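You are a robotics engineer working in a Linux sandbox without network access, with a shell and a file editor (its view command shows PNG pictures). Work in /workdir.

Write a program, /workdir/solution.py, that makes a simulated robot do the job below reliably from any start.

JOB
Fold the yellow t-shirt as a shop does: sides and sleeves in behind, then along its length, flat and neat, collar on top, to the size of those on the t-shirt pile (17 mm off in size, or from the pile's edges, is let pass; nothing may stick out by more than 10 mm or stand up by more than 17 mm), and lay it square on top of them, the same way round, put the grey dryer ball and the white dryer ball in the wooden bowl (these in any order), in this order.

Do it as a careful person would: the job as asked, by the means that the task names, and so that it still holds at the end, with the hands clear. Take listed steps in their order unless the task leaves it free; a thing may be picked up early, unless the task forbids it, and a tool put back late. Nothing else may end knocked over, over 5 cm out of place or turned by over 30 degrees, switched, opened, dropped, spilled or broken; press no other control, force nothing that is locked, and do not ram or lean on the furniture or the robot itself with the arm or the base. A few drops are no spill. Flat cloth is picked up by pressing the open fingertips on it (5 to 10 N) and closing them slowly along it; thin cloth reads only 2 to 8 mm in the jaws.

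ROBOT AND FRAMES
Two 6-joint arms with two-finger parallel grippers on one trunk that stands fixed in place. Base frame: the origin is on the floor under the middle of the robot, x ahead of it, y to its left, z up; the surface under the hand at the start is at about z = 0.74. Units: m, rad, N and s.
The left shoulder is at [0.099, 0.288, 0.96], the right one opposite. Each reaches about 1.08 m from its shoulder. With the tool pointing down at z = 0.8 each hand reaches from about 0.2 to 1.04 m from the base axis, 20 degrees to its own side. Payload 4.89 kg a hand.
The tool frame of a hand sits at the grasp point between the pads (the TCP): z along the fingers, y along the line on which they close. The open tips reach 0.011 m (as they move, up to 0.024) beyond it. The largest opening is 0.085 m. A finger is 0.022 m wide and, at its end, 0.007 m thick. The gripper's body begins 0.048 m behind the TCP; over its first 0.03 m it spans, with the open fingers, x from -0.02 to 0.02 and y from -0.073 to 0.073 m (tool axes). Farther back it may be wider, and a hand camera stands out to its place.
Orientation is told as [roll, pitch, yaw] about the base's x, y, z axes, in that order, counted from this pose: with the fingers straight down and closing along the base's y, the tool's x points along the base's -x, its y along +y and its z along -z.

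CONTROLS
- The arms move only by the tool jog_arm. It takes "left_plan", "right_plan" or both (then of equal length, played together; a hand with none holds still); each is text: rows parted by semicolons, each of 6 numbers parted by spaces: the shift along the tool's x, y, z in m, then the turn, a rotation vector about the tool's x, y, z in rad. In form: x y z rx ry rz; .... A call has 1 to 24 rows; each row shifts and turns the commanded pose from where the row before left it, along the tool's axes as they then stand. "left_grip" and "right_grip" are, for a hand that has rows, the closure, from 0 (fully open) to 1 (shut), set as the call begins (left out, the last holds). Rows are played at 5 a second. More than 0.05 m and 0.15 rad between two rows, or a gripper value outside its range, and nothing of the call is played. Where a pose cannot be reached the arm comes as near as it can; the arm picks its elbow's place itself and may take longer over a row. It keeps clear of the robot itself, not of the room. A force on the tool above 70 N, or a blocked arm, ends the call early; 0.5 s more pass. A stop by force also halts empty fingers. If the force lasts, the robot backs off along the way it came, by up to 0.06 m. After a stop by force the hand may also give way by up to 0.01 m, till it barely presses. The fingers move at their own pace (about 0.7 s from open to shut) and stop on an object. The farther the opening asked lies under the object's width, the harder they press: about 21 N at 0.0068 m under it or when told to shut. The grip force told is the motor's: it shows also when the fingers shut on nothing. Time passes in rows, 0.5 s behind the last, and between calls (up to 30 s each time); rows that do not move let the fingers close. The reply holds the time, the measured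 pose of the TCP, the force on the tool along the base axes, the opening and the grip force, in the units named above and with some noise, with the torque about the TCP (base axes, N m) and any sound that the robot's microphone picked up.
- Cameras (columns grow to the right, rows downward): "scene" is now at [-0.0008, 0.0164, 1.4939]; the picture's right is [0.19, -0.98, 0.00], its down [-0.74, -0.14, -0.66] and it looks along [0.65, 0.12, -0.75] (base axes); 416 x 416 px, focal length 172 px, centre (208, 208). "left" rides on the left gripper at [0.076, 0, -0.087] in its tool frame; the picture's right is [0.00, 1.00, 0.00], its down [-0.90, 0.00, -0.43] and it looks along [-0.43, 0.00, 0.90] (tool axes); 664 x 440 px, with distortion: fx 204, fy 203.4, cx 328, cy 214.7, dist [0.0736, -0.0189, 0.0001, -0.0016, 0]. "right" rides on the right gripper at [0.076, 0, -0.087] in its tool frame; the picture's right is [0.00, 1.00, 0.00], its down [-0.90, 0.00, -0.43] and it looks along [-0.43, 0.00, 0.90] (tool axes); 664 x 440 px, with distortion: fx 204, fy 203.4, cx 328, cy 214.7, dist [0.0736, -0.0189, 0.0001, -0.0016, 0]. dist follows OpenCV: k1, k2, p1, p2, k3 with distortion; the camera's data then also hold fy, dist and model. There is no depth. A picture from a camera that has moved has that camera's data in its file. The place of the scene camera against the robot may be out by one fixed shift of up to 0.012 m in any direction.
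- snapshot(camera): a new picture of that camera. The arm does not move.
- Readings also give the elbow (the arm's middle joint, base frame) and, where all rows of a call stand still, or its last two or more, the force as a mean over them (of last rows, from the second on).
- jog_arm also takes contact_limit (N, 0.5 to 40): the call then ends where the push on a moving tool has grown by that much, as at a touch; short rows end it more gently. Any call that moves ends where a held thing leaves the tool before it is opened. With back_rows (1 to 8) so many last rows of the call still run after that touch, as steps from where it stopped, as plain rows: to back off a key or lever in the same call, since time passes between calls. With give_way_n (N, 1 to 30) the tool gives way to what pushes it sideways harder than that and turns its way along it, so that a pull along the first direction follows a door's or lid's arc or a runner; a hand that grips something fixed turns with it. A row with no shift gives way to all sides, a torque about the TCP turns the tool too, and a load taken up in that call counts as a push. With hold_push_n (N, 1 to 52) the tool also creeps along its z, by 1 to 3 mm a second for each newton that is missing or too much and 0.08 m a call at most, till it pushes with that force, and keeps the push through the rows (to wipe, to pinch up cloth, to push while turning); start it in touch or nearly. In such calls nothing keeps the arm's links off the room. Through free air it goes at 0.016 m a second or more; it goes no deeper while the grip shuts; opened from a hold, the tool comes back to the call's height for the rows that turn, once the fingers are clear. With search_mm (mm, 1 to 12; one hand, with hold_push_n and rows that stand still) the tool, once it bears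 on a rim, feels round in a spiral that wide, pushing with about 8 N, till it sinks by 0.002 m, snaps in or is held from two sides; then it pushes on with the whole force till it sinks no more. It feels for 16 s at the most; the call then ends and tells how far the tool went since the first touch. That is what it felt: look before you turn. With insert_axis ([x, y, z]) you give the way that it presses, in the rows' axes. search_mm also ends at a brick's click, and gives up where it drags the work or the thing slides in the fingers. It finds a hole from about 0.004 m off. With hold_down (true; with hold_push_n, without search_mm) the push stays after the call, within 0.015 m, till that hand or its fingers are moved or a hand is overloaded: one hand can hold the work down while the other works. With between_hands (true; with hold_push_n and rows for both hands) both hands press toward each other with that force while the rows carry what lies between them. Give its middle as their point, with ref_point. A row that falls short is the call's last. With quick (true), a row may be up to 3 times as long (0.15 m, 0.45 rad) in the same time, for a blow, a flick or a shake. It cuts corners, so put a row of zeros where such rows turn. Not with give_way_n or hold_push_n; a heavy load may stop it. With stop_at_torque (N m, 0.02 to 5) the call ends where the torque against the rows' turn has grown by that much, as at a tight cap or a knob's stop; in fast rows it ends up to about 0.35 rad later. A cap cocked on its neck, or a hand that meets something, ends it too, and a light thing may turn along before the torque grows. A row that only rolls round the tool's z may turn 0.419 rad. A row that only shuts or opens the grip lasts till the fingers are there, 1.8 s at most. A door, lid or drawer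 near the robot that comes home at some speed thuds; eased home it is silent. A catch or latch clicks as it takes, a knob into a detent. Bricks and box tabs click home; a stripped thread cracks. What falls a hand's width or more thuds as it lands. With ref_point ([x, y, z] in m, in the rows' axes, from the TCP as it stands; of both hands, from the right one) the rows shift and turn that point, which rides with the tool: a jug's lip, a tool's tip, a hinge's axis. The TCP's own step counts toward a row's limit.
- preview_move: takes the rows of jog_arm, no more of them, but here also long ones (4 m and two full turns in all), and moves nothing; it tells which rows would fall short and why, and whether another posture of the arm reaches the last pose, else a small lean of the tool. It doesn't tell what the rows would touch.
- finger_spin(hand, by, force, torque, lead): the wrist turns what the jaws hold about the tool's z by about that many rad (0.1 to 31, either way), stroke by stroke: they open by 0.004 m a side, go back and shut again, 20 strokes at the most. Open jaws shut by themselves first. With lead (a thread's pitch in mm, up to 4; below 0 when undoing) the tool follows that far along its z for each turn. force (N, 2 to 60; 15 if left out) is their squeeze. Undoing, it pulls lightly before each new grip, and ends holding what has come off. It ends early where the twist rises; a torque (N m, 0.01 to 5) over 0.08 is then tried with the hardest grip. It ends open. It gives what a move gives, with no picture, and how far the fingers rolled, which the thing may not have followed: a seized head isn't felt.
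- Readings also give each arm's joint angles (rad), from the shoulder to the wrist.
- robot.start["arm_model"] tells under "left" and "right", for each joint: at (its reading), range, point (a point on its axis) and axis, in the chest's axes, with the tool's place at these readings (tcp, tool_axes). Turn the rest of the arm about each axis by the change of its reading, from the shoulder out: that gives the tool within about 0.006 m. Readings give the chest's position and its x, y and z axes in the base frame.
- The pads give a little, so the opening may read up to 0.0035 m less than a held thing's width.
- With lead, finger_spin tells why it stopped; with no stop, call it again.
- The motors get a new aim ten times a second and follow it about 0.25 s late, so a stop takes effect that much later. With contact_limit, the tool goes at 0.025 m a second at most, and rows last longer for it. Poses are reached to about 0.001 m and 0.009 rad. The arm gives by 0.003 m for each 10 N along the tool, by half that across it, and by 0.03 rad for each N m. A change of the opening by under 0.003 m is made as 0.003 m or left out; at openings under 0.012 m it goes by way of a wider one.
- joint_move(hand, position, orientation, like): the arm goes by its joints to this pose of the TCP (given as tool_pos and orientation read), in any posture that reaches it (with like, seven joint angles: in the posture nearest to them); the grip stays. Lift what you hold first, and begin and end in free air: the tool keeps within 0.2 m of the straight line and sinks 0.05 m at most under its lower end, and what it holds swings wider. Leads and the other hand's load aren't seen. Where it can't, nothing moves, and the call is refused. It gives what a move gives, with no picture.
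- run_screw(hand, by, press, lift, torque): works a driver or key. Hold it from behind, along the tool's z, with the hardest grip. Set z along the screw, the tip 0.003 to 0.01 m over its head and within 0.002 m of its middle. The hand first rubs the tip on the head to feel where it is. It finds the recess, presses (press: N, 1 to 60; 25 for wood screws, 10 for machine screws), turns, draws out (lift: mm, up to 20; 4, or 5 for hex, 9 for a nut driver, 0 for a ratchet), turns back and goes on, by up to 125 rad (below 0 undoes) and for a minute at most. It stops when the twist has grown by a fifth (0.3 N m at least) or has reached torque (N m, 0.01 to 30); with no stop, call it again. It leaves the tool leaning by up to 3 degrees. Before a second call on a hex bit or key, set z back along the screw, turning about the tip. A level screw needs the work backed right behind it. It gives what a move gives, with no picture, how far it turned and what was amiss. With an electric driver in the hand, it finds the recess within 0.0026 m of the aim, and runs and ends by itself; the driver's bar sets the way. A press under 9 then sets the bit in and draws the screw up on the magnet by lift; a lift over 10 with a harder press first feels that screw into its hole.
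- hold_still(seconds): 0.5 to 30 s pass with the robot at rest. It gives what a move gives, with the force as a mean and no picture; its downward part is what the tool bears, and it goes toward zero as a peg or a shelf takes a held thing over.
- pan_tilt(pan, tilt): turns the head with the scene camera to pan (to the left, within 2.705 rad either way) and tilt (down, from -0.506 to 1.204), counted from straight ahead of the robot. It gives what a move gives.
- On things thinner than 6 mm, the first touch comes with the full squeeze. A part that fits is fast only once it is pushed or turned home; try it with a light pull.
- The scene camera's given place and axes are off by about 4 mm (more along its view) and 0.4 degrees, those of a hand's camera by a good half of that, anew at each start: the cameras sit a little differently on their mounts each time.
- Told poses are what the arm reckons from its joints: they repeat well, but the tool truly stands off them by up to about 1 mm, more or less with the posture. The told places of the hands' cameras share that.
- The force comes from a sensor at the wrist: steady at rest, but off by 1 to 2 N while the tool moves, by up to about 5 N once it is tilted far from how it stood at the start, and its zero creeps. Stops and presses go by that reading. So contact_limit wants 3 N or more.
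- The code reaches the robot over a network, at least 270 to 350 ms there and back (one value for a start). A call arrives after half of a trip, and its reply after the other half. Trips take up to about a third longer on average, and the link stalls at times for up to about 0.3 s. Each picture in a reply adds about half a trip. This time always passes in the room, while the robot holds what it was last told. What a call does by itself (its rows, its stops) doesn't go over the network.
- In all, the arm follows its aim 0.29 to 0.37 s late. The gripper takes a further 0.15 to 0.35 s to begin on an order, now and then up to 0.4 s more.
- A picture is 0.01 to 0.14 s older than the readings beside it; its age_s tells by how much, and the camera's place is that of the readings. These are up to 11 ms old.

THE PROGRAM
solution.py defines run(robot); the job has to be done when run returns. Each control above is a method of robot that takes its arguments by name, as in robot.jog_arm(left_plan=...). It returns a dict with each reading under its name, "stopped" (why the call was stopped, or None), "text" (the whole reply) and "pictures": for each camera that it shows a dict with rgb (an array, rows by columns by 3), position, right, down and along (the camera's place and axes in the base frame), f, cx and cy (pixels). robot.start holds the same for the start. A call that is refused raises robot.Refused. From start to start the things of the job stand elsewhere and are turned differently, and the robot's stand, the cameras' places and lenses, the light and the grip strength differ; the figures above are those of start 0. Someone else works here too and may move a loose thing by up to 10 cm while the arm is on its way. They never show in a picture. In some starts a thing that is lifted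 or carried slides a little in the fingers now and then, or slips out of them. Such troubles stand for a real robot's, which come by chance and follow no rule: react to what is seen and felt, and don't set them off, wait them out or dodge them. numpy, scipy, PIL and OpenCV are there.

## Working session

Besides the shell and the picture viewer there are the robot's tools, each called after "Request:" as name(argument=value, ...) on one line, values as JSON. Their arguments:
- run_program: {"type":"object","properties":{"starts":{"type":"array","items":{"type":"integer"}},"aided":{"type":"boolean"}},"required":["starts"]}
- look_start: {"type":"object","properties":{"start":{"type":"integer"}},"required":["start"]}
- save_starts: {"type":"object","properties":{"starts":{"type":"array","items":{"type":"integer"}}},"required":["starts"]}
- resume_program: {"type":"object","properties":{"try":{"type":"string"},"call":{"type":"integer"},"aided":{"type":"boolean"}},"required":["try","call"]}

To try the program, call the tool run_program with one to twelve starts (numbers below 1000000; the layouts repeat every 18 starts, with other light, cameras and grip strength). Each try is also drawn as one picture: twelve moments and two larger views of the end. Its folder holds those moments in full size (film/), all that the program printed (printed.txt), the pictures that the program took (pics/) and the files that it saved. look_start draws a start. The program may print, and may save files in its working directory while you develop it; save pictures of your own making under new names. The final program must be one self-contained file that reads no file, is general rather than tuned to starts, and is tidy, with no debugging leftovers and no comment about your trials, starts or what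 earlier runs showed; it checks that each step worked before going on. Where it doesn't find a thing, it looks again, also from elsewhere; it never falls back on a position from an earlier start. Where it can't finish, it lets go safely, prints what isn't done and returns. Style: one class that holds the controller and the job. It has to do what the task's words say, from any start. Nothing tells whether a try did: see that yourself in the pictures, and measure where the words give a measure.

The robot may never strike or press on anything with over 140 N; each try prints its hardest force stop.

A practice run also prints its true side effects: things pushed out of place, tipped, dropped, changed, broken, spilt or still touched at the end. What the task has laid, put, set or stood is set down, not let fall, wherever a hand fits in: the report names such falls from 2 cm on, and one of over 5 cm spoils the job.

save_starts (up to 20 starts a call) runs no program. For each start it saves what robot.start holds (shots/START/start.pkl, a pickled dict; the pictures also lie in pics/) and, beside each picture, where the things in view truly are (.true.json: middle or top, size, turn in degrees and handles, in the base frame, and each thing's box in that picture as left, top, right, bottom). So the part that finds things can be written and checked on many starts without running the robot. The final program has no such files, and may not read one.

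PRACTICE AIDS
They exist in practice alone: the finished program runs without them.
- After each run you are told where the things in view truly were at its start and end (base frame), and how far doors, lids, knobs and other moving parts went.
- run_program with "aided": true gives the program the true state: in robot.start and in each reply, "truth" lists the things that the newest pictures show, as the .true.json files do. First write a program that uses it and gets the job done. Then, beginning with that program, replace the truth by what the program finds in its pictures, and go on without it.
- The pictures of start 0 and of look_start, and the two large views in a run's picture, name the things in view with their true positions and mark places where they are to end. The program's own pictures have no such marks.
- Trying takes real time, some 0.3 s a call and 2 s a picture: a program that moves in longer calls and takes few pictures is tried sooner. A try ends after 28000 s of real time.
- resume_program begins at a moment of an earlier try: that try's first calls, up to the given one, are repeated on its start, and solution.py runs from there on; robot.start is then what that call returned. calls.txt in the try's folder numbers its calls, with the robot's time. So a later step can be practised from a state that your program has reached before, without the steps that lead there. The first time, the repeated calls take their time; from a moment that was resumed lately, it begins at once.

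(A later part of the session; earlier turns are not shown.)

View /workdir/v/b.png

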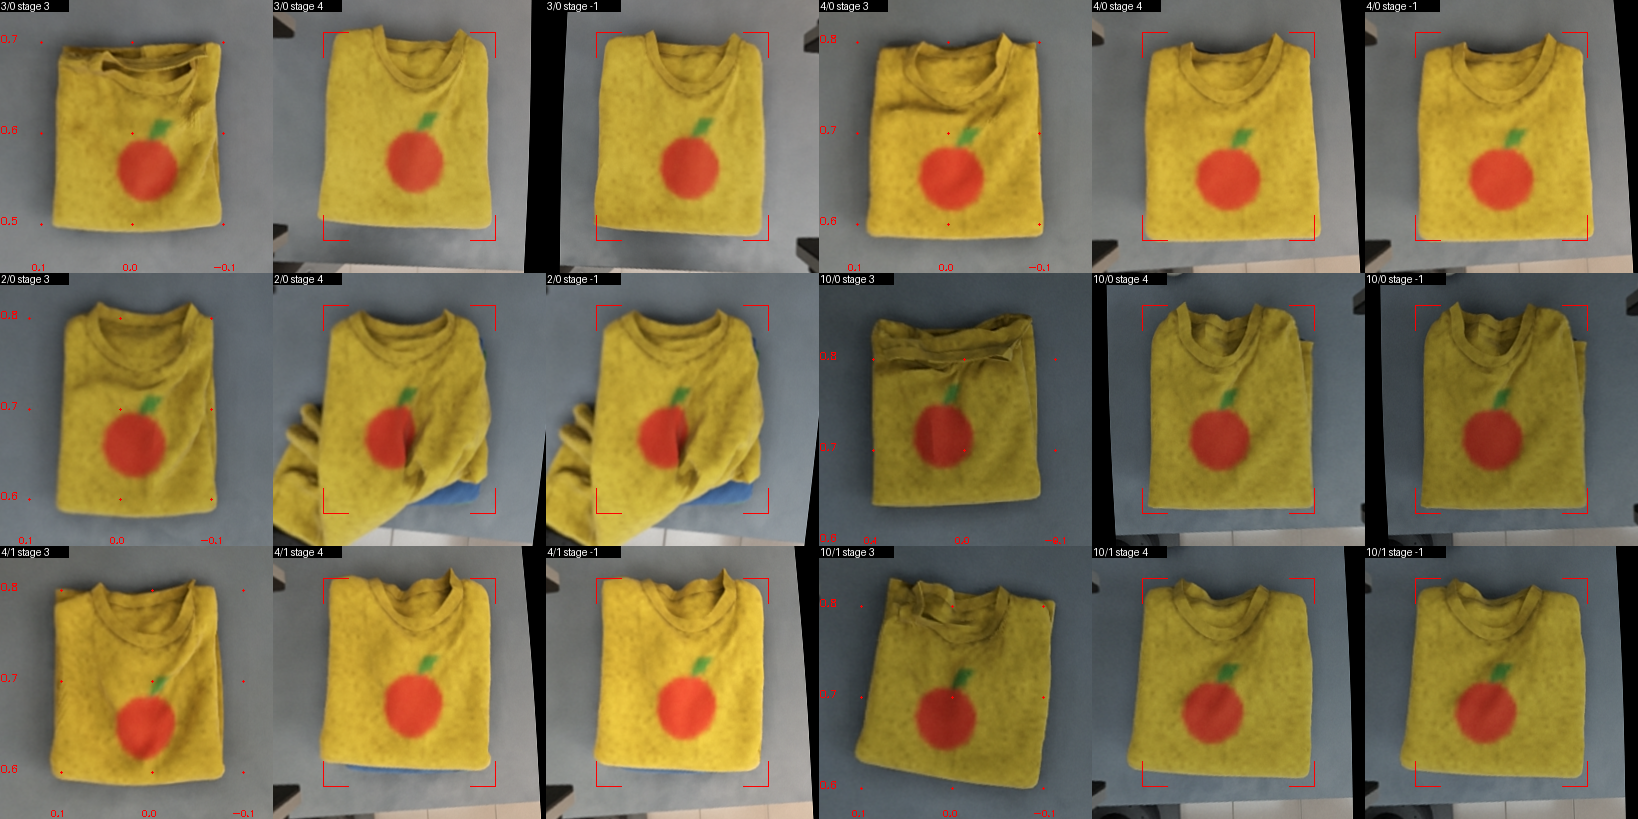

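View /workdir/v/a.png

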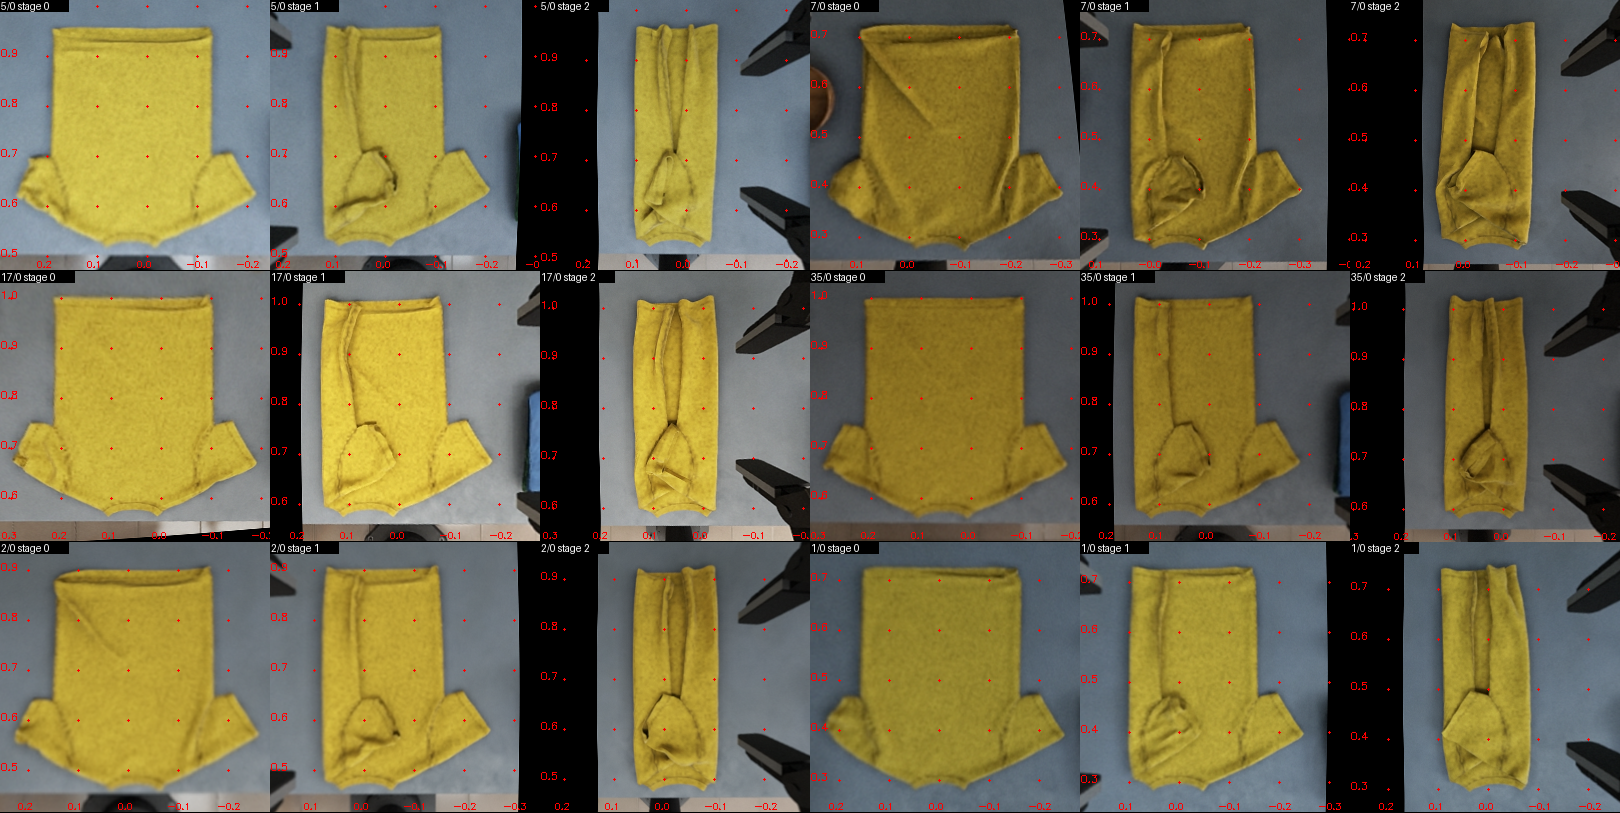

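```bash
cd /workdir; grep -A9 "NUDGE" runs/025_start1/log.txt | cut -c1-220 | head -24; echo; grep -A40 "HEIGHT" runs/025_start1/log.txt | cut -c1-260 | head -16; echo ======; grep -n "CHECK" runs/025_start25/log.txt | tail -1; awk '/HEIGHT/{n++} n==2' runs/025_start25/log.txt | cut -c1-200 | grep -v "ball\|wooden" | head -90
```

```text
NUDGE off 0.0186 half 0.0932 [-0.1  1. ] -0.06
[2675] t 233.2 n3 o0.085  |l [0.45, 0.257, 0.99, 0.0, 0.0, 0.0] F-0.2 w0.0851 |r [0.284, -0.243, 0.872, 1.694, -0.018, 0.149] F-0.1 w0.0851
[2677] t 234.9 n3 o0.085  |r [0.284, -0.243, 0.783, 1.694, -0.018, 0.149] F0.5 w0.0851
[2684] t 237.9 n4 o0.085  |r [0.289, -0.289, 0.783, 1.694, -0.018, 0.149] F-0.2 w0.0851
[2689] t 239.7 n3 o0.085  |r [0.284, -0.243, 0.785, 1.694, -0.018, 0.149] F-0.1 w0.0851
[2691] t 241.3 n3 o0.085  |r [0.283, -0.238, 0.872, 1.694, -0.018, 0.149] F-0.5 w0.0851
[2694] t 243.0 n3 o0.085  |l [0.45, 0.174, 0.99, 0.0, 0.0, 0.0] F0.0 w0.0851 |r [0.362, -0.326, 0.994, 1.571, 0.0, 0.12] F-0.1 w0.0851
  PIC#18 right
       shirt top 0.822 own [[0.45, -0.368, 0.796], [0.431, -0.409, 0.791], [0.368, -0.407, 0.786], [0.385, -0.412, 0.802]] neck [0.455, -0.392, 0.783] corners [[0.467, -0.311, 0.803], [0.268, -0.288, 0.798], [0.27, -0.46
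       grey dryer ball [0.661, -0.356, 0.765]
--
NUDGE off 0.0179 half 0.0927 [-0.1  1. ] -0.06
[2698] t 245.4 n3 o0.085  |l [0.45, 0.256, 0.99, 0.0, 0.0, 0.0] F0.1 w0.0851 |r [0.284, -0.244, 0.872, 1.694, -0.018, 0.149] F0.2 w0.0851
[2703] t 247.1 n3 o0.085  |r [0.284, -0.244, 0.783, 1.694, -0.018, 0.149] F0.5 w0.0851
[2712] t 250.0 n4 o0.085  |r [0.289, -0.29, 0.783, 1.694, -0.018, 0.149] F-0.5 w0.0851
[2718] t 251.6 n3 o0.085  |r [0.284, -0.244, 0.785, 1.694, -0.018, 0.149] F-0.3 w0.0851
[2720] t 253.3 n3 o0.085  |r [0.283, -0.239, 0.872, 1.694, -0.018, 0.149] F-0.6 w0.0851
[2722] t 255.1 n3 o0.085  |l [0.45, 0.174, 0.99, 0.0, 0.0, 0.0] F-0.2 w0.0851 |r [0.362, -0.326, 0.994, 1.571, 0.0, 0.12] F-0.4 w0.0851
  PIC#19 right
       shirt top 0.822 own [[0.45, -0.368, 0.796], [0.431, -0.409, 0.791], [0.368, -0.407, 0.786], [0.385, -0.412, 0.802]] neck [0.455, -0.392, 0.783] corners [[0.467, -0.311, 0.803], [0.268, -0.288, 0.798], [0.27, -0.46
       grey dryer ball [0.661, -0.356, 0.765]
--
NUDGE off 0.0184 half 0.0929 [-0.1  1. ] -0.06
[2727] t 257.5 n3 o0.085  |l [0.45, 0.257, 0.99, 0.0, 0.0, 0.0] F-0.1 w0.0851 |r [0.284, -0.243, 0.872, 1.694, -0.018, 0.149] F0.4 w0.0851

HEIGHT 0.044
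[2760] t 273.2 n10 o0.000  |l [0.45, 0.15, 0.99, 0.0, 0.0, 0.0] F-0.2 w0.0 |r [0.276, -0.442, 0.872, -1.554, 0.25, 0.0] F1.1 w0.0
[2768] t 274.7 n2 o0.000  |r [0.276, -0.442, 0.822, -1.554, 0.25, 0.0] F0.6 w0.0
[2820] t 277.5 n4 o0.000 stopped in row 4 (right hand): the force on the tool changed by as much as was asked; the  |r [0.277, -0.44, 0.789, -1.558, 0.246, -0.002] F6.2 w0.0
[2852] t 279.0 n2 o0.000  |r [0.277, -0.44, 0.828, -1.558, 0.246, -0.002] F-0.5 w0.0
[2855] t 280.4 n2 o0.000  |r [0.277, -0.44, 0.878, -1.558, 0.246, -0.002] F-0.6 w0.0
[2859] t 282.2 n3 o0.000  |l [0.45, 0.188, 0.99, 0.0, 0.0, 0.0] F0.1 w0.0 |r [0.274, -0.312, 0.872, -1.554, 0.12, 0.0] F-0.2 w0.0
[2863] t 283.8 n2 o0.000  |r [0.274, -0.312, 0.822, -1.554, 0.12, 0.0] F0.5 w0.0
[2893] t 286.6 n4 o0.000 stopped in row 4 (right hand): the force on the tool changed by as much as was asked; the  |r [0.273, -0.313, 0.788, -1.55, 0.124, 0.001] F5.1 w0.0
[2910] t 288.1 n2 o0.000  |r [0.273, -0.313, 0.827, -1.55, 0.124, 0.001] F-0.5 w0.0
[2913] t 289.6 n2 o0.000  |r [0.273, -0.313, 0.877, -1.55, 0.124, 0.001] F-0.7 w0.0
[2915] t 291.3 n3 o0.085  |l [0.45, 0.15, 0.99, 0.0, 0.0, 0.0] F0.0 w0.0851 |r [0.362, -0.446, 0.994, -1.571, -0.0, -0.12] F0.2 w0.0851
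  PIC#22 right
       shirt top 0.82 own [[0.45, -0.367, 0.796], [0.43, -0.409, 0.791], [0.367, -0.407, 0.787], [0.384, -0.412, 0.802]] neck [0.456, -0.391, 0.783] corners [[0.466, -0.311, 0.805], [0.265, -0.287, 0.788], [0.258, -0.451, 0.793], [0.466, -0.452, 0.785]]
       grey dryer ball [0.661, -0.356, 0.765]
       white dryer ball [0.56, -0.356, 0.765]
======
293:CHECK 0.0340 / 0.0410 ok
HEIGHT 0.034
CHECK 0.0061 / 0.0130 ok
print to end 0.1514 aside 0.0009
CHECK 0.0036 / 0.0070 ok
CHECK 0.0340 / 0.0410 ok
[2921] t 277.9 n3 o0.085  |l [0.642, 0.216, 0.873, 0.0, 0.12, 0.0] F0.4 w0.0852 |r [0.6, -0.284, 0.99, 0.0, 0.0, 0.0] F-0.1 w0.0852
  PIC#25 left
       shirt top 0.816 own [[0.466, -0.271, 0.795], [0.474, -0.305, 0.796], [0.419, -0.293, 0.786], [0.382, -0.301, 0.796]] neck [0.497, -0.28, 0.783] corners [[0.505, -0.355, 0.792], [0.487, -0.201, 
       folded blue t-shirt [0.402, -0.285, 0.771] -87.0
[2925] t 280.4 n2 o0.060  |l [0.582, 0.216, 0.86, -0.027, 0.0, 0.0] F0.3 w0.0604 |r [0.582, -0.284, 0.99, 0.0, 0.0, 0.0] F0.6 w0.0604
[2928] t 282.1 n4 o0.060  |l [0.582, 0.216, 0.756, -0.027, 0.0, 0.0] F0.7 w0.0604
[2941] t 290.6 n13 o0.060  |l [0.576, 0.027, 0.756, -0.027, 0.0, 0.0] F0.7 w0.0604
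[2942] t 291.7 n1 o0.060  |l [0.577, 0.043, 0.756, -0.027, 0.0, 0.0] F0.1 w0.0604
[2945] t 293.3 n3 o0.060  |l [0.577, 0.043, 0.86, -0.027, 0.0, 0.0] F-0.5 w0.0604
[2947] t 295.0 n3 o0.085  |l [0.637, 0.043, 0.873, 0.0, 0.12, 0.0] F0.0 w0.0852 |r [0.6, -0.457, 0.99, 0.0, 0.0, 0.0] F0.7 w0.0852
  PIC#26 left
       shirt top 0.816 own [[0.466, -0.271, 0.795], [0.474, -0.305, 0.796], [0.419, -0.293, 0.786], [0.382, -0.301, 0.796]] neck [0.497, -0.28, 0.783] corners [[0.505, -0.355, 0.792], [0.487, -0.201, 
       folded blue t-shirt [0.402, -0.285, 0.771] -87.0
[2952] t 297.3 n4 o0.085  |l [0.461, 0.214, 0.99, 0.0, 0.0, 0.0] F-0.4 w0.0852 |r [0.461, -0.286, 0.994, 0.0, 0.12, 0.0] F-0.1 w0.0852
  PIC#27 right
       shirt top 0.816 own [[0.466, -0.271, 0.795], [0.474, -0.305, 0.796], [0.419, -0.293, 0.786], [0.382, -0.301, 0.796]] neck [0.497, -0.28, 0.783] corners [[0.505, -0.355, 0.792], [0.487, -0.201, 
       folded blue t-shirt [0.402, -0.285, 0.771] -87.0
box [0.2283 0.1807] widths [0.1905 0.1709] stray 0.0034
[2956] t 300.1 n6 o0.085  |l [0.45, 0.25, 0.99, 0.0, 0.0, 0.0] F0.3 w0.0852 |r [0.392, -0.161, 0.84, -1.503, -0.02, 0.299] F1.2 w0.0852
[2958] t 301.8 n4 o0.085  |r [0.392, -0.161, 0.741, -1.503, -0.02, 0.299] F1.7 w0.0852
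[3179] t 309.4 n18 o0.085 stopped in row 12 (right hand): the force on the tool changed by as much as was asked; the |r [0.393, -0.32, 0.74, -1.455, -0.034, 0.29] F1.1 w0.0852
[3183] t 310.8 n2 o0.085  |r [0.386, -0.29, 0.742, -1.455, -0.034, 0.29] F0.7 w0.0852
[3186] t 312.5 n4 o0.085  |r [0.384, -0.281, 0.869, -1.455, -0.034, 0.29] F0.6 w0.0852
[3190] t 314.1 n3 o0.085  |l [0.45, 0.15, 0.99, 0.0, 0.0, 0.0] F0.3 w0.0852 |r [0.415, -0.472, 0.994, -1.571, -0.0, -0.12] F0.8 w0.0852
  PIC#28 right
       shirt top 0.816 own [[0.474, -0.414, 0.795], [0.483, -0.447, 0.796], [0.428, -0.437, 0.786], [0.391, -0.447, 0.796]] neck [0.505, -0.422, 0.783] corners [[0.516, -0.496, 0.791], [0.485, -0.336,
       folded blue t-shirt [0.41, -0.424, 0.771] -85.0
box [0.2325 0.183 ] widths [0.1916 0.1743] stray 0.0034
[3195] t 316.3 n3 o0.085  |l [0.45, 0.193, 0.99, 0.0, 0.0, 0.0] F0.1 w0.0852 |r [0.387, -0.307, 0.84, -1.46, -0.033, 0.298] F1.2 w0.0852
[3198] t 318.1 n4 o0.085  |r [0.387, -0.307, 0.741, -1.46, -0.033, 0.298] F1.3 w0.0852
[3392] t 326.6 n13 o0.085  |r [0.391, -0.494, 0.741, -1.399, -0.051, 0.295] F1.6 w0.0852
[3524] t 330.8 n13 o0.085 stopped in row 6 (right hand): the force on the tool changed by as much as was asked; the  |r [0.395, -0.569, 0.742, -1.369, -0.062, 0.292] F0.7 w0.0852
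[3537] t 332.2 n2 o0.085  |r [0.388, -0.54, 0.744, -1.369, -0.062, 0.292] F0.2 w0.0852
[3540] t 333.9 n4 o0.085  |r [0.386, -0.53, 0.871, -1.369, -0.062, 0.292] F0.8 w0.0852
[3542] t 335.5 n3 o0.085  |l [0.45, 0.15, 0.99, 0.0, 0.0, 0.0] F0.3 w0.0852 |r [0.443, -0.715, 0.993, -1.178, 0.06, -0.104] F0.9 w0.0852
  PIC#29 right
       shirt top 0.816 own [[0.502, -0.663, 0.794], [0.515, -0.695, 0.796], [0.459, -0.691, 0.786], [0.423, -0.704, 0.796]] neck [0.534, -0.667, 0.783] corners [[0.552, -0.741, 0.791], [0.505, -0.584,
       folded blue t-shirt [0.438, -0.667, 0.771] -79.0
box [0.2279 0.1788] widths [0.1895 0.168 ] stray 0.0042
[3547] t 337.6 n3 o0.085  |l [0.45, 0.15, 0.99, 0.0, 0.0, 0.0] F-0.4 w0.0852 |r [0.409, -0.564, 0.84, -1.35, -0.066, 0.293] F1.1 w0.0852
[3549] t 339.3 n4 o0.085  |r [0.409, -0.564, 0.741, -1.35, -0.066, 0.293] F1.9 w0.0852
[3732] t 345.0 n8 o0.085  |r [0.396, -0.682, 0.741, -1.337, -0.069, 0.292] F1.6 w0.0852
[3738] t 346.3 n2 o0.085  |r [0.389, -0.653, 0.743, -1.337, -0.069, 0.292] F0.5 w0.0852
[3740] t 348.1 n4 o0.085  |r [0.387, -0.643, 0.87, -1.337, -0.069, 0.292] F0.6 w0.0852
[3742] t 349.7 n3 o0.085  |l [0.45, 0.15, 0.99, 0.0, 0.0, 0.0] F0.2 w0.0852 |r [0.444, -0.828, 0.993, -1.178, 0.06, -0.104] F0.7 w0.0852
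  PIC#30 right
       shirt top 0.816 own [[0.504, -0.771, 0.794], [0.518, -0.803, 0.795], [0.462, -0.801, 0.786], [0.427, -0.816, 0.796]] neck [0.536, -0.774, 0.783] corners [[0.557, -0.848, 0.791], [0.504, -0.693,
       folded blue t-shirt [0.44, -0.772, 0.771] -76.0
box [0.229  0.1776] widths [0.1883 0.1669] stray 0.0022
[3748] t 351.9 n3 o0.085  |l [0.473, 0.15, 0.99, 0.0, 0.0, 0.0] F0.1 w0.0852 |r [0.473, -0.916, 0.84, -1.311, 0.077, -0.29] F1.2 w0.0852
[3751] t 353.6 n4 o0.085  |r [0.473, -0.916, 0.741, -1.311, 0.077, -0.29] F0.4 w0.0852
[3806] t 357.0 n5 o0.085  |r [0.44, -0.866, 0.741, -1.337, 0.069, -0.292] F0.6 w0.0852
[3838] t 358.3 n2 o0.085  |r [0.447, -0.895, 0.743, -1.337, 0.069, -0.292] F-0.1 w0.0852
[3840] t 360.1 n4 o0.085  |r [0.449, -0.905, 0.87, -1.337, 0.069, -0.292] F-0.2 w0.0852
[3842] t 361.8 n3 o0.085  |l [0.45, 0.15, 0.99, 0.0, 0.0, 0.0] F0.3 w0.0852 |r [0.444, -0.828, 0.993, -1.178, 0.06, -0.104] F0.1 w0.0852
  PIC#31 right
       shirt top 0.816 own [[0.5, -0.76, 0.794], [0.514, -0.793, 0.796], [0.459, -0.79, 0.786], [0.423, -0.805, 0.797]] neck [0.532, -0.764, 0.783] corners [[0.553, -0.838, 0.79], [0.499, -0.682, 0.78
       folded blue t-shirt [0.436, -0.762, 0.771] -75.0
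box [0.2296 0.1753] widths [0.1826 0.168 ] stray 0.0022
[3848] t 364.6 n5 o0.085  |l [0.635, 0.042, 0.873, 0.0, 0.12, 0.0] F0.1 w0.0852 |r [0.6, -0.458, 0.99, 0.0, 0.0, 0.0] F0.3 w0.0852
  PIC#32 left
       shirt top 0.816 own [[0.5, -0.76, 0.794], [0.514, -0.793, 0.796], [0.459, -0.79, 0.786], [0.423, -0.805, 0.797]] neck [0.532, -0.764, 0.783] corners [[0.553, -0.838, 0.79], [0.499, -0.682, 0.78
       folded blue t-shirt [0.436, -0.762, 0.771] -75.0
[3853] t 367.1 n5 o0.085  |l [0.55, -0.073, 1.238, 0.0, 0.0, 0.0] F-0.4 w0.0852 |r [0.55, -0.573, 0.99, 0.0, 0.0, 0.0] F0.2 w0.0852
  PIC#33 left
       shirt top 0.816 own [[0.5, -0.76, 0.794], [0.514, -0.793, 0.796], [0.459, -0.79, 0.786], [0.423, -0.805, 0.797]] neck [0.532, -0.764, 0.783] corners [[0.553, -0.838, 0.79], [0.499, -0.682, 0.78
       folded blue t-shirt [0.436, -0.762, 0.771] -75.0
[3858] t 369.7 n4 o0.085  |l [0.6, 0.15, 0.99, 0.0, 0.0, 0.0] F0.1 w0.0852 |r [0.609, -0.721, 1.234, 0.0, 0.12, 0.0] F0.4 w0.0852
  PIC#34 right
       shirt top 0.816 own [[0.5, -0.76, 0.794], [0.514, -0.793, 0.796], [0.459, -0.79, 0.786], [0.423, -0.805, 0.797]] neck [0.532, -0.764, 0.783] corners [[0.553, -0.838, 0.79], [0.499, -0.682, 0.78
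[3865] t 372.2 n5 o0.085  |l [0.6, 0.15, 0.99, 0.0, 0.0, 0.0] F0.1 w0.0852 |r [0.624, -0.74, 0.871, 0.0, 0.0, 0.0] F1.2 w0.0852
  PIC#35 right
       shirt top 0.816 own [[0.5, -0.76, 0.794], [0.514, -0.793, 0.796], [0.459, -0.79, 0.786], [0.423, -0.805, 0.797]] neck [0.532, -0.764, 0.783] corners [[0.553, -0.838, 0.79], [0.499, -0.682, 0.78
       folded blue t-shirt [0.436, -0.762, 0.771] -75.0
[3870] t 374.1 n2 o0.085  |r [0.624, -0.74, 0.805, 0.0, 0.0, 0.0] F1.2 w0.0852
[3875] t 376.8 n3 o0.085  |r [0.624, -0.74, 0.761, 0.0, 0.0, 0.0] F1.1 w0.0852
[3879] t 379.1 n4 o0.040  |r [0.624, -0.74, 0.75, 0.0, 0.0, 0.0] F1.3 w0.0516
[3883] t 380.9 n4 o0.040  |r [0.624, -0.74, 0.86, 0.0, 0.0, 0.0] F-0.4 w0.0516
[3890] t 383.6 n8 o0.040  |l [0.6, 0.25, 0.99, 0.0, 0.0, 0.0] F-0.4 w0.04 |r [0.625, 0.025, 0.903, 0.0, 0.06, -0.104] F-0.4 w0.0516
  PIC#36 right
       shirt top 0.816 own [[0.5, -0.76, 0.794], [0.514, -0.793, 0.796], [0.459, -0.79, 0.786], [0.423, -0.805, 0.797]] neck [0.532, -0.764, 0.783] corners [[0.553, -0.838, 0.79], [0.499, -0.682, 0.78
bowl [0.57352174 0.04513461] inside [] offset 0.024000000000000025
[3897] t 385.9 n4 o0.040  |l [0.591, 0.25, 0.99, 0.0, 0.0, 0.0] F0.1 w0.04 |r [0.591, 0.061, 0.866, 0.736, 0.0, 0.0] F0.8 w0.0516
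[3900] t 387.2 n2 o0.040  |r [0.591, 0.061, 0.811, 0.736, 0.0, 0.0] F0.9 w0.0508
[3909] t 390.8 n6 o0.040 stopped in row 6 (right hand): the force on the tool changed by as much as was asked; the  |r [0.594, 0.061, 0.755, 0.729, 0.002, -0.005] F2.5 w0.0508
```

```bash
cd /workdir; cat > rel.py <<'E'
import sys,re,numpy as np
run=sys.argv[1]
for s in eval(sys.argv[2]):
    L=open(f'runs/{run}_start{s}/log.txt').read().split('\n'); print('==',s); c=None; last=None; t=0
    for l in L:
        m=re.match(r'\[\d+\] t (\S+)',l)
        if m: t=m[1]
        if 'stopped' in l and 'o0.085' in l: print('    stop at',t,l[-95:])
        if 'shirt top' in l: c=np.array(eval(l.split('corners ')[1])); top=float(l.split()[2])
        if 'folded blue' in l and c is not None:
            b=np.array(eval(l[l.index('['):l.index(']')+1]))[:2]; a=np.radians(float(l.split()[-1])+90); A=np.array([[np.cos(a),np.sin(a)],[-np.sin(a),np.cos(a)]])
            r=(c[:,:2]-b)@A.T
            if np.abs(r.mean(0)).max()<0.06:
                o=[r[np.argmax(r@d)] for d in ([1,1],[1,-1],[-1,-1],[-1,1])]
                line='blue %s %.0f top %.0f mid %s corners %s'%(b,np.degrees(a),(top-0.782)*1000,(r.mean(0)*1000).round(),(np.array(o)*1000).round().astype(int).tolist())
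                if line!=last: print(t,line)
                last=line
E
python3 rel.py 025 '[5,7,13,25]'
```

```text
== 5
275.9 blue [ 0.677 -0.343] -1 top 33 mid [2. 9.] corners [[103, 81], [110, -63], [-104, -75], [-102, 91]]
330.5 blue [ 0.677 -0.343] -1 top 33 mid [1. 9.] corners [[103, 81], [109, -64], [-106, -75], [-104, 92]]
354.6 blue [ 0.664 -0.127] 15 top 33 mid [ 1. 19.] corners [[103, 91], [110, -54], [-105, -65], [-103, 102]]
== 7
248.3 blue [ 0.405 -0.282] 3 top 45 mid [9. 3.] corners [[98, 79], [124, -63], [-90, -94], [-95, 91]]
306.5 blue [ 0.405 -0.282] 3 top 38 mid [6. 3.] corners [[97, 81], [122, -62], [-95, -96], [-99, 91]]
340.2 blue [ 0.405 -0.282] 3 top 38 mid [6. 4.] corners [[97, 81], [122, -62], [-95, -96], [-99, 92]]
    stop at 385.2 ged by as much as was asked; the  |r [0.389, -0.483, 0.741, -1.405, -0.05, 0.296] F-0.3 w0.0852
390.2 blue [ 0.426 -0.58 ] 9 top 37 mid [  6. -11.] corners [[96, 66], [121, -77], [-95, -110], [-100, 77]]
    stop at 401.6 nged by as much as was asked; the |r [0.397, -0.61, 0.741, -1.346, -0.071, 0.294] F-0.1 w0.0852
406.5 blue [ 0.435 -0.706] 13 top 35 mid [  4. -17.] corners [[97, 59], [119, -85], [-99, -116], [-100, 72]]
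419.9 blue [ 0.433 -0.776] 14 top 33 mid [  4. -20.] corners [[96, 57], [118, -87], [-99, -119], [-101, 70]]
432.5 blue [ 0.428 -0.766] 13 top 33 mid [  3. -20.] corners [[95, 57], [119, -88], [-100, -116], [-101, 69]]
== 13
255.2 blue [ 0.595 -0.269] 3 top 38 mid [-5.  2.] corners [[97, 83], [97, -84], [-108, -79], [-108, 87]]
316.2 blue [ 0.595 -0.269] 3 top 36 mid [-8.  2.] corners [[97, 84], [96, -83], [-112, -79], [-111, 88]]
351.6 blue [ 0.595 -0.269] 3 top 36 mid [-7.  2.] corners [[97, 84], [97, -83], [-112, -79], [-111, 88]]
    stop at 398.2 ged by as much as was asked; the  |r [0.593, -0.471, 0.74, -1.499, -0.021, 0.296] F-0.1 w0.0852
403.2 blue [ 0.603 -0.574] 3 top 36 mid [ -8. -13.] corners [[96, 69], [96, -98], [-112, -94], [-110, 72]]
    stop at 418.7 ged by as much as was asked; the |r [0.595, -0.693, 0.741, -1.515, -0.017, 0.298] F-0.9 w0.0852
423.7 blue [ 0.61  -0.795] 3 top 36 mid [ -8. -23.] corners [[96, 58], [94, -109], [-114, -104], [-111, 63]]
== 25
239.4 blue [ 0.402 -0.285] 3 top 35 mid [-8.  4.] corners [[89, 79], [105, -69], [-114, -86], [-112, 90]]
262.5 blue [ 0.402 -0.285] 3 top 34 mid [-11.   2.] corners [[89, 79], [98, -75], [-117, -86], [-117, 88]]
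273.9 blue [ 0.402 -0.285] 3 top 34 mid [-10.   0.] corners [[89, 79], [99, -75], [-110, -91], [-117, 88]]
    stop at 309.4 changed by as much as was asked; the |r [0.393, -0.32, 0.74, -1.455, -0.034, 0.29] F1.1 w0.0852
314.1 blue [ 0.41  -0.424] 5 top 34 mid [-11.  -4.] corners [[82, 81], [99, -81], [-109, -99], [-116, 81]]
    stop at 330.8 ged by as much as was asked; the  |r [0.395, -0.569, 0.742, -1.369, -0.062, 0.292] F0.7 w0.0852
335.5 blue [ 0.438 -0.667] 11 top 34 mid [-12. -17.] corners [[82, 69], [98, -94], [-110, -111], [-117, 69]]
349.7 blue [ 0.44  -0.772] 14 top 34 mid [-13. -23.] corners [[81, 61], [95, -102], [-112, -115], [-117, 64]]
361.8 blue [ 0.436 -0.762] 15 top 34 mid [-14. -22.] corners [[82, 61], [93, -104], [-113, -113], [-117, 66]]
```

```bash
cd /workdir; python3 rel.py 023 '[7,13]'; for s in 7 13; do awk '/PAT/{n++} n==2' runs/023_start$s/log.txt | cut -c1-200 | grep "^\[" | grep -E "0\.74[0-9], " | head -8; done
```

```text
== 7
215.8 blue [ 0.417 -0.301] 6 top 35 mid [-4.  2.] corners [[98, 81], [96, -83], [-106, -82], [-103, 91]]
227.6 blue [ 0.417 -0.301] 6 top 37 mid [-7.  1.] corners [[98, 81], [96, -83], [-108, -83], [-112, 89]]
235.8 blue [ 0.417 -0.301] 6 top 36 mid [-8.  1.] corners [[97, 81], [95, -83], [-110, -83], [-112, 90]]
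    stop at 267.9 ed its limit at 70 N (the reading |r [0.393, -0.475, 0.752, -1.389, -0.109, 0.435] F3.7 w0.0857
272.4 blue [ 0.44  -0.564] 15 top 36 mid [-10. -10.] corners [[96, 68], [90, -98], [-115, -92], [-113, 81]]
290.6 blue [ 0.441 -0.782] 8 top 36 mid [ -9. -10.] corners [[97, 69], [91, -97], [-113, -93], [-113, 80]]
== 13
217.4 blue [ 0.596 -0.303] 3 top 35 mid [-2. -2.] corners [[99, 90], [101, -84], [-97, -95], [-109, 82]]
228.5 blue [ 0.598 -0.303] 3 top 34 mid [-10.   2.] corners [[88, 92], [93, -82], [-108, -92], [-112, 89]]
235.9 blue [ 0.598 -0.303] 3 top 33 mid [-11.   0.] corners [[86, 92], [92, -83], [-108, -95], [-116, 88]]
272.5 blue [ 0.659 -0.776] 24 top 32 mid [-15. -10.] corners [[87, 78], [88, -96], [-116, -104], [-117, 81]]
282.2 blue [ 0.659 -0.776] 24 top 32 mid [-16.  -9.] corners [[87, 78], [88, -96], [-120, -100], [-117, 81]]
290.9 blue [ 0.659 -0.776] 24 top 32 mid [-15.  -9.] corners [[87, 78], [88, -96], [-120, -99], [-117, 81]]
299.6 blue [ 0.66  -0.814] 32 top 32 mid [-15.  -9.] corners [[87, 79], [89, -96], [-118, -100], [-118, 79]]
308.5 blue [ 0.648 -0.799] 10 top 32 mid [-17.  -7.] corners [[88, 78], [83, -97], [-124, -93], [-117, 86]]
[3526] t 266.3 n22 o0.085  |r [0.391, -0.448, 0.744, -1.398, -0.077, 0.442] F15.7 w0.0859
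[3602] t 283.1 n22 o0.085  |r [0.391, -0.448, 0.744, -1.398, -0.077, 0.442] F-0.3 w0.0852
[3724] t 301.6 n5 o0.085  |l [0.6, 0.15, 0.99, 0.0, 0.0, 0.0] F0.6 w0.0852 |r [0.621, -0.746, 0.871, 0.0, 0.0, 0.0] F-0.4 w0.0852
[3727] t 303.7 n2 o0.085  |r [0.62, -0.744, 0.805, 0.0, 0.0, 0.0] F-0.3 w0.0852
[3731] t 306.4 n3 o0.085  |r [0.62, -0.744, 0.761, 0.0, 0.0, 0.0] F-0.9 w0.0852
[3734] t 309.1 n4 o0.040  |r [0.62, -0.744, 0.75, 0.0, 0.0, 0.0] F-0.6 w0.0516
[3737] t 310.9 n4 o0.040  |r [0.62, -0.744, 0.86, 0.0, 0.0, 0.0] F-1.5 w0.0516
[3511] t 265.1 n24 o0.085  |r [0.581, -0.464, 0.744, -1.476, -0.043, 0.448] F17.1 w0.0848
```

```bash
cd /workdir; grep -B12 -A3 "70 N\|passed its" runs/025_start1/log.txt | cut -c1-250 | grep -v "ball\|wooden\|folded" | head -40; for s in 5 2 35 17; do echo == $s; grep -n "w0.0\( \|$\)" runs/025_start$s/log.txt | grep -v "0\.8[0-9]*, -*[01]\.[0-9]*, -*0\.[0-9]*, -*0\.[0-9]*\] F" | cut -c1-220 | head -8; done
```

```text
  PIC#34 right
       shirt top 0.796 own [[0.535, -0.064, 0.755], [0.332, -0.022, 0.742], [0.337, 0.198, 0.784], [0.35, 0.042, 0.762]] neck [0.376, 0.285, 0.763] corners [[0.553, -0.062, 0.747], [0.391, 0.34, 0.775], [0.351, 0.305, 0.756], [0.332, -0.022, 0.742]]
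SEEN
fit 0.38 hem 0.00 neck 0.00 sleeves [0.  0.2] area 0.058 print 0 along 92
plan (['left', 'right'], np.float64(0.03))
ends 0.028790094631023905
[4683] t 427.2 n9 o0.040  |l [0.386, 0.349, 0.76, 1.515, 0.0, 0.0] F0.5 w0.0405 |r [0.534, -0.048, 0.76, -1.364, 0.0, 0.0] F0.4 w0.0405
[4703] t 429.1 n4 o0.040  |l [0.386, 0.349, 0.74, 1.515, 0.0, 0.0] F0.1 w0.0405 |r [0.534, -0.048, 0.74, -1.364, 0.0, 0.0] F6.3 w0.0407
[4727] t 430.8 n3 o0.040  |l [0.386, 0.349, 0.739, 1.515, 0.0, 0.0] F5.1 w0.0405 |r [0.534, -0.048, 0.74, -1.364, 0.0, 0.0] F6.3 w0.0407
[4759] t 432.7 n4 o0.000 stopped in row 4 (left hand): the force on the tool passed its limit at 70 N (the readings |l [0.386, 0.348, 0.74, 1.512, 0.002, -0.0] F21.9 w0.0 |r [0.533, -0.048, 0.743, -1.363, 0.002, -0.002] F1.1 w0.004
[4784] t 434.4 n3 o0.000  |l [0.386, 0.348, 0.743, 1.512, 0.002, -0.0] F0.0 w0.0 |r [0.533, -0.048, 0.746, -1.363, 0.002, -0.002] F-0.3 w0.004
[4800] t 436.1 n3 o0.040  |l [0.386, 0.348, 0.746, 1.512, 0.002, -0.0] F-0.5 w0.04 |r [0.533, -0.048, 0.749, -1.363, 0.002, -0.002] F-0.3 w0.04
[4809] t 438.2 n5 o0.040  |l [0.386, 0.348, 0.88, 1.512, 0.002, -0.0] F-0.2 w0.04 |r [0.533, -0.048, 0.88, -1.363, 0.002, -0.002] F-0.7 w0.04
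--
  PIC#35 right
       shirt top 0.797 own [[0.539, -0.064, 0.759], [0.332, -0.022, 0.742], [0.337, 0.197, 0.784], [0.35, 0.041, 0.763]] neck [0.376, 0.284, 0.763] corners [[0.555, -0.063, 0.749], [0.389, 0.338, 0.775], [0.348, 0.298, 0.766], [0.332, -0.022, 0.742]]
SEEN
fit 0.40 hem 0.00 neck 0.00 sleeves [0.  0.2] area 0.058 print 0 along 92
plan (['left', 'right'], np.float64(0.03))
ends 0.025141092172970742
[4832] t 444.4 n9 o0.040  |l [0.385, 0.334, 0.76, 1.533, 0.0, 0.0] F0.4 w0.0405 |r [0.533, -0.038, 0.76, -0.981, 0.0, 0.0] F0.7 w0.04
[4861] t 446.5 n4 o0.040  |l [0.385, 0.334, 0.74, 1.533, 0.0, 0.0] F1.4 w0.0405 |r [0.533, -0.038, 0.74, -0.981, 0.0, 0.0] F5.1 w0.04
[4888] t 448.2 n3 o0.040  |l [0.385, 0.334, 0.739, 1.533, 0.0, 0.0] F6.6 w0.0405 |r [0.533, -0.038, 0.74, -0.981, 0.0, 0.0] F7.1 w0.04
[4923] t 450.2 n4 o0.000 stopped in row 4 (left hand): the force on the tool passed its limit at 70 N (the readings |l [0.385, 0.334, 0.74, 1.529, 0.002, 0.001] F1.6 w0.0048 |r [0.534, -0.037, 0.742, -0.979, 0.004, -0.006] F3.2 w0.0112
[4961] t 451.9 n3 o0.000  |l [0.385, 0.334, 0.743, 1.529, 0.002, 0.001] F-0.6 w0.0048 |r [0.534, -0.037, 0.745, -0.979, 0.004, -0.006] F-0.4 w0.0048
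[4993] t 453.7 n3 o0.040  |l [0.385, 0.334, 0.746, 1.529, 0.002, 0.001] F-0.4 w0.04 |r [0.534, -0.037, 0.748, -0.979, 0.004, -0.006] F-0.9 w0.04
[5014] t 455.8 n5 o0.040  |l [0.385, 0.334, 0.88, 1.529, 0.002, 0.001] F-0.4 w0.04 |r [0.534, -0.037, 0.88, -0.979, 0.004, -0.006] F-0.3 w0.04
== 5
308:[3010] t 317.8 n4 o0.000  |r [0.594, -0.394, 0.783, -1.616, 0.0, 0.0] F8.0 w0.0
313:[3102] t 326.1 n4 o0.000  |r [0.6, -0.271, 0.783, -1.616, 0.0, 0.0] F8.7 w0.0
== 2
138:[1728] t 159.1 n4 o0.000  |l [0.574, -0.234, 0.739, -0.002, -0.2, 0.0] F6.8 w0.0 |r [0.884, -0.139, 0.739, -0.002, -0.1, 0.0] F6.7 w0.0028
139:[1744] t 160.6 n3 o0.000  |l [0.574, -0.234, 0.742, -0.002, -0.2, 0.0] F2.4 w0.0 |r [0.884, -0.139, 0.742, -0.002, -0.1, 0.0] F2.4 w0.0028
271:[2833] t 283.9 n4 o0.000  |r [0.463, -0.482, 0.783, -1.669, 0.0, 0.0] F1.0 w0.0
276:[2846] t 292.1 n4 o0.000  |r [0.48, -0.312, 0.783, -1.669, 0.0, 0.0] F0.8 w0.0
== 35
143:[1452] t 134.5 n4 o0.000  |l [0.679, -0.165, 0.739, 0.003, -0.4, -0.001] F7.6 w0.0 |r [0.967, -0.078, 0.739, 0.003, -0.4, -0.001] F4.3 w0.0022
144:[1466] t 136.0 n3 o0.000  |l [0.679, -0.165, 0.742, 0.003, -0.4, -0.001] F3.2 w0.0 |r [0.967, -0.078, 0.742, 0.003, -0.4, -0.001] F0.5 w0.0022
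158:[1537] t 149.9 n4 o0.000  |l [0.679, -0.168, 0.739, 0.003, -0.4, -0.001] F7.7 w0.0 |r [0.968, -0.079, 0.739, 0.003, -0.4, -0.001] F4.6 w0.0033
159:[1560] t 151.5 n3 o0.000  |l [0.679, -0.168, 0.742, 0.003, -0.4, -0.001] F3.3 w0.0 |r [0.968, -0.079, 0.742, 0.003, -0.4, -0.001] F0.8 w0.0033
294:[2847] t 271.8 n4 o0.000  |r [0.627, -0.382, 0.783, -1.646, 0.0, 0.0] F9.2 w0.0
299:[2892] t 280.8 n4 o0.000  |r [0.636, -0.262, 0.783, -1.646, 0.0, 0.0] F10.0 w0.0
456:[5201] t 434.9 n4 o0.000  |l [0.706, 0.292, 0.74, 1.472, 0.0, 0.0] F10.2 w0.0044 |r [0.766, -0.184, 0.739, 1.731, 0.0, 0.0] F0.8 w0.0
457:[5223] t 436.5 n3 o0.000  |l [0.706, 0.292, 0.743, 1.472, 0.0, 0.0] F4.8 w0.0041 |r [0.766, -0.184, 0.742, 1.731, 0.0, 0.0] F-0.3 w0.0
== 17
292:[3200] t 294.7 n4 o0.000  |r [0.65, -0.417, 0.783, -1.444, 0.0, 0.0] F8.7 w0.0
297:[3292] t 303.5 n4 o0.000 stopped in row 4 (right hand): the force on the tool changed by as much as was asked; the  |r [0.633, -0.277, 0.787, -1.444, -0.0, 0.002] F4.3 w0.0
```

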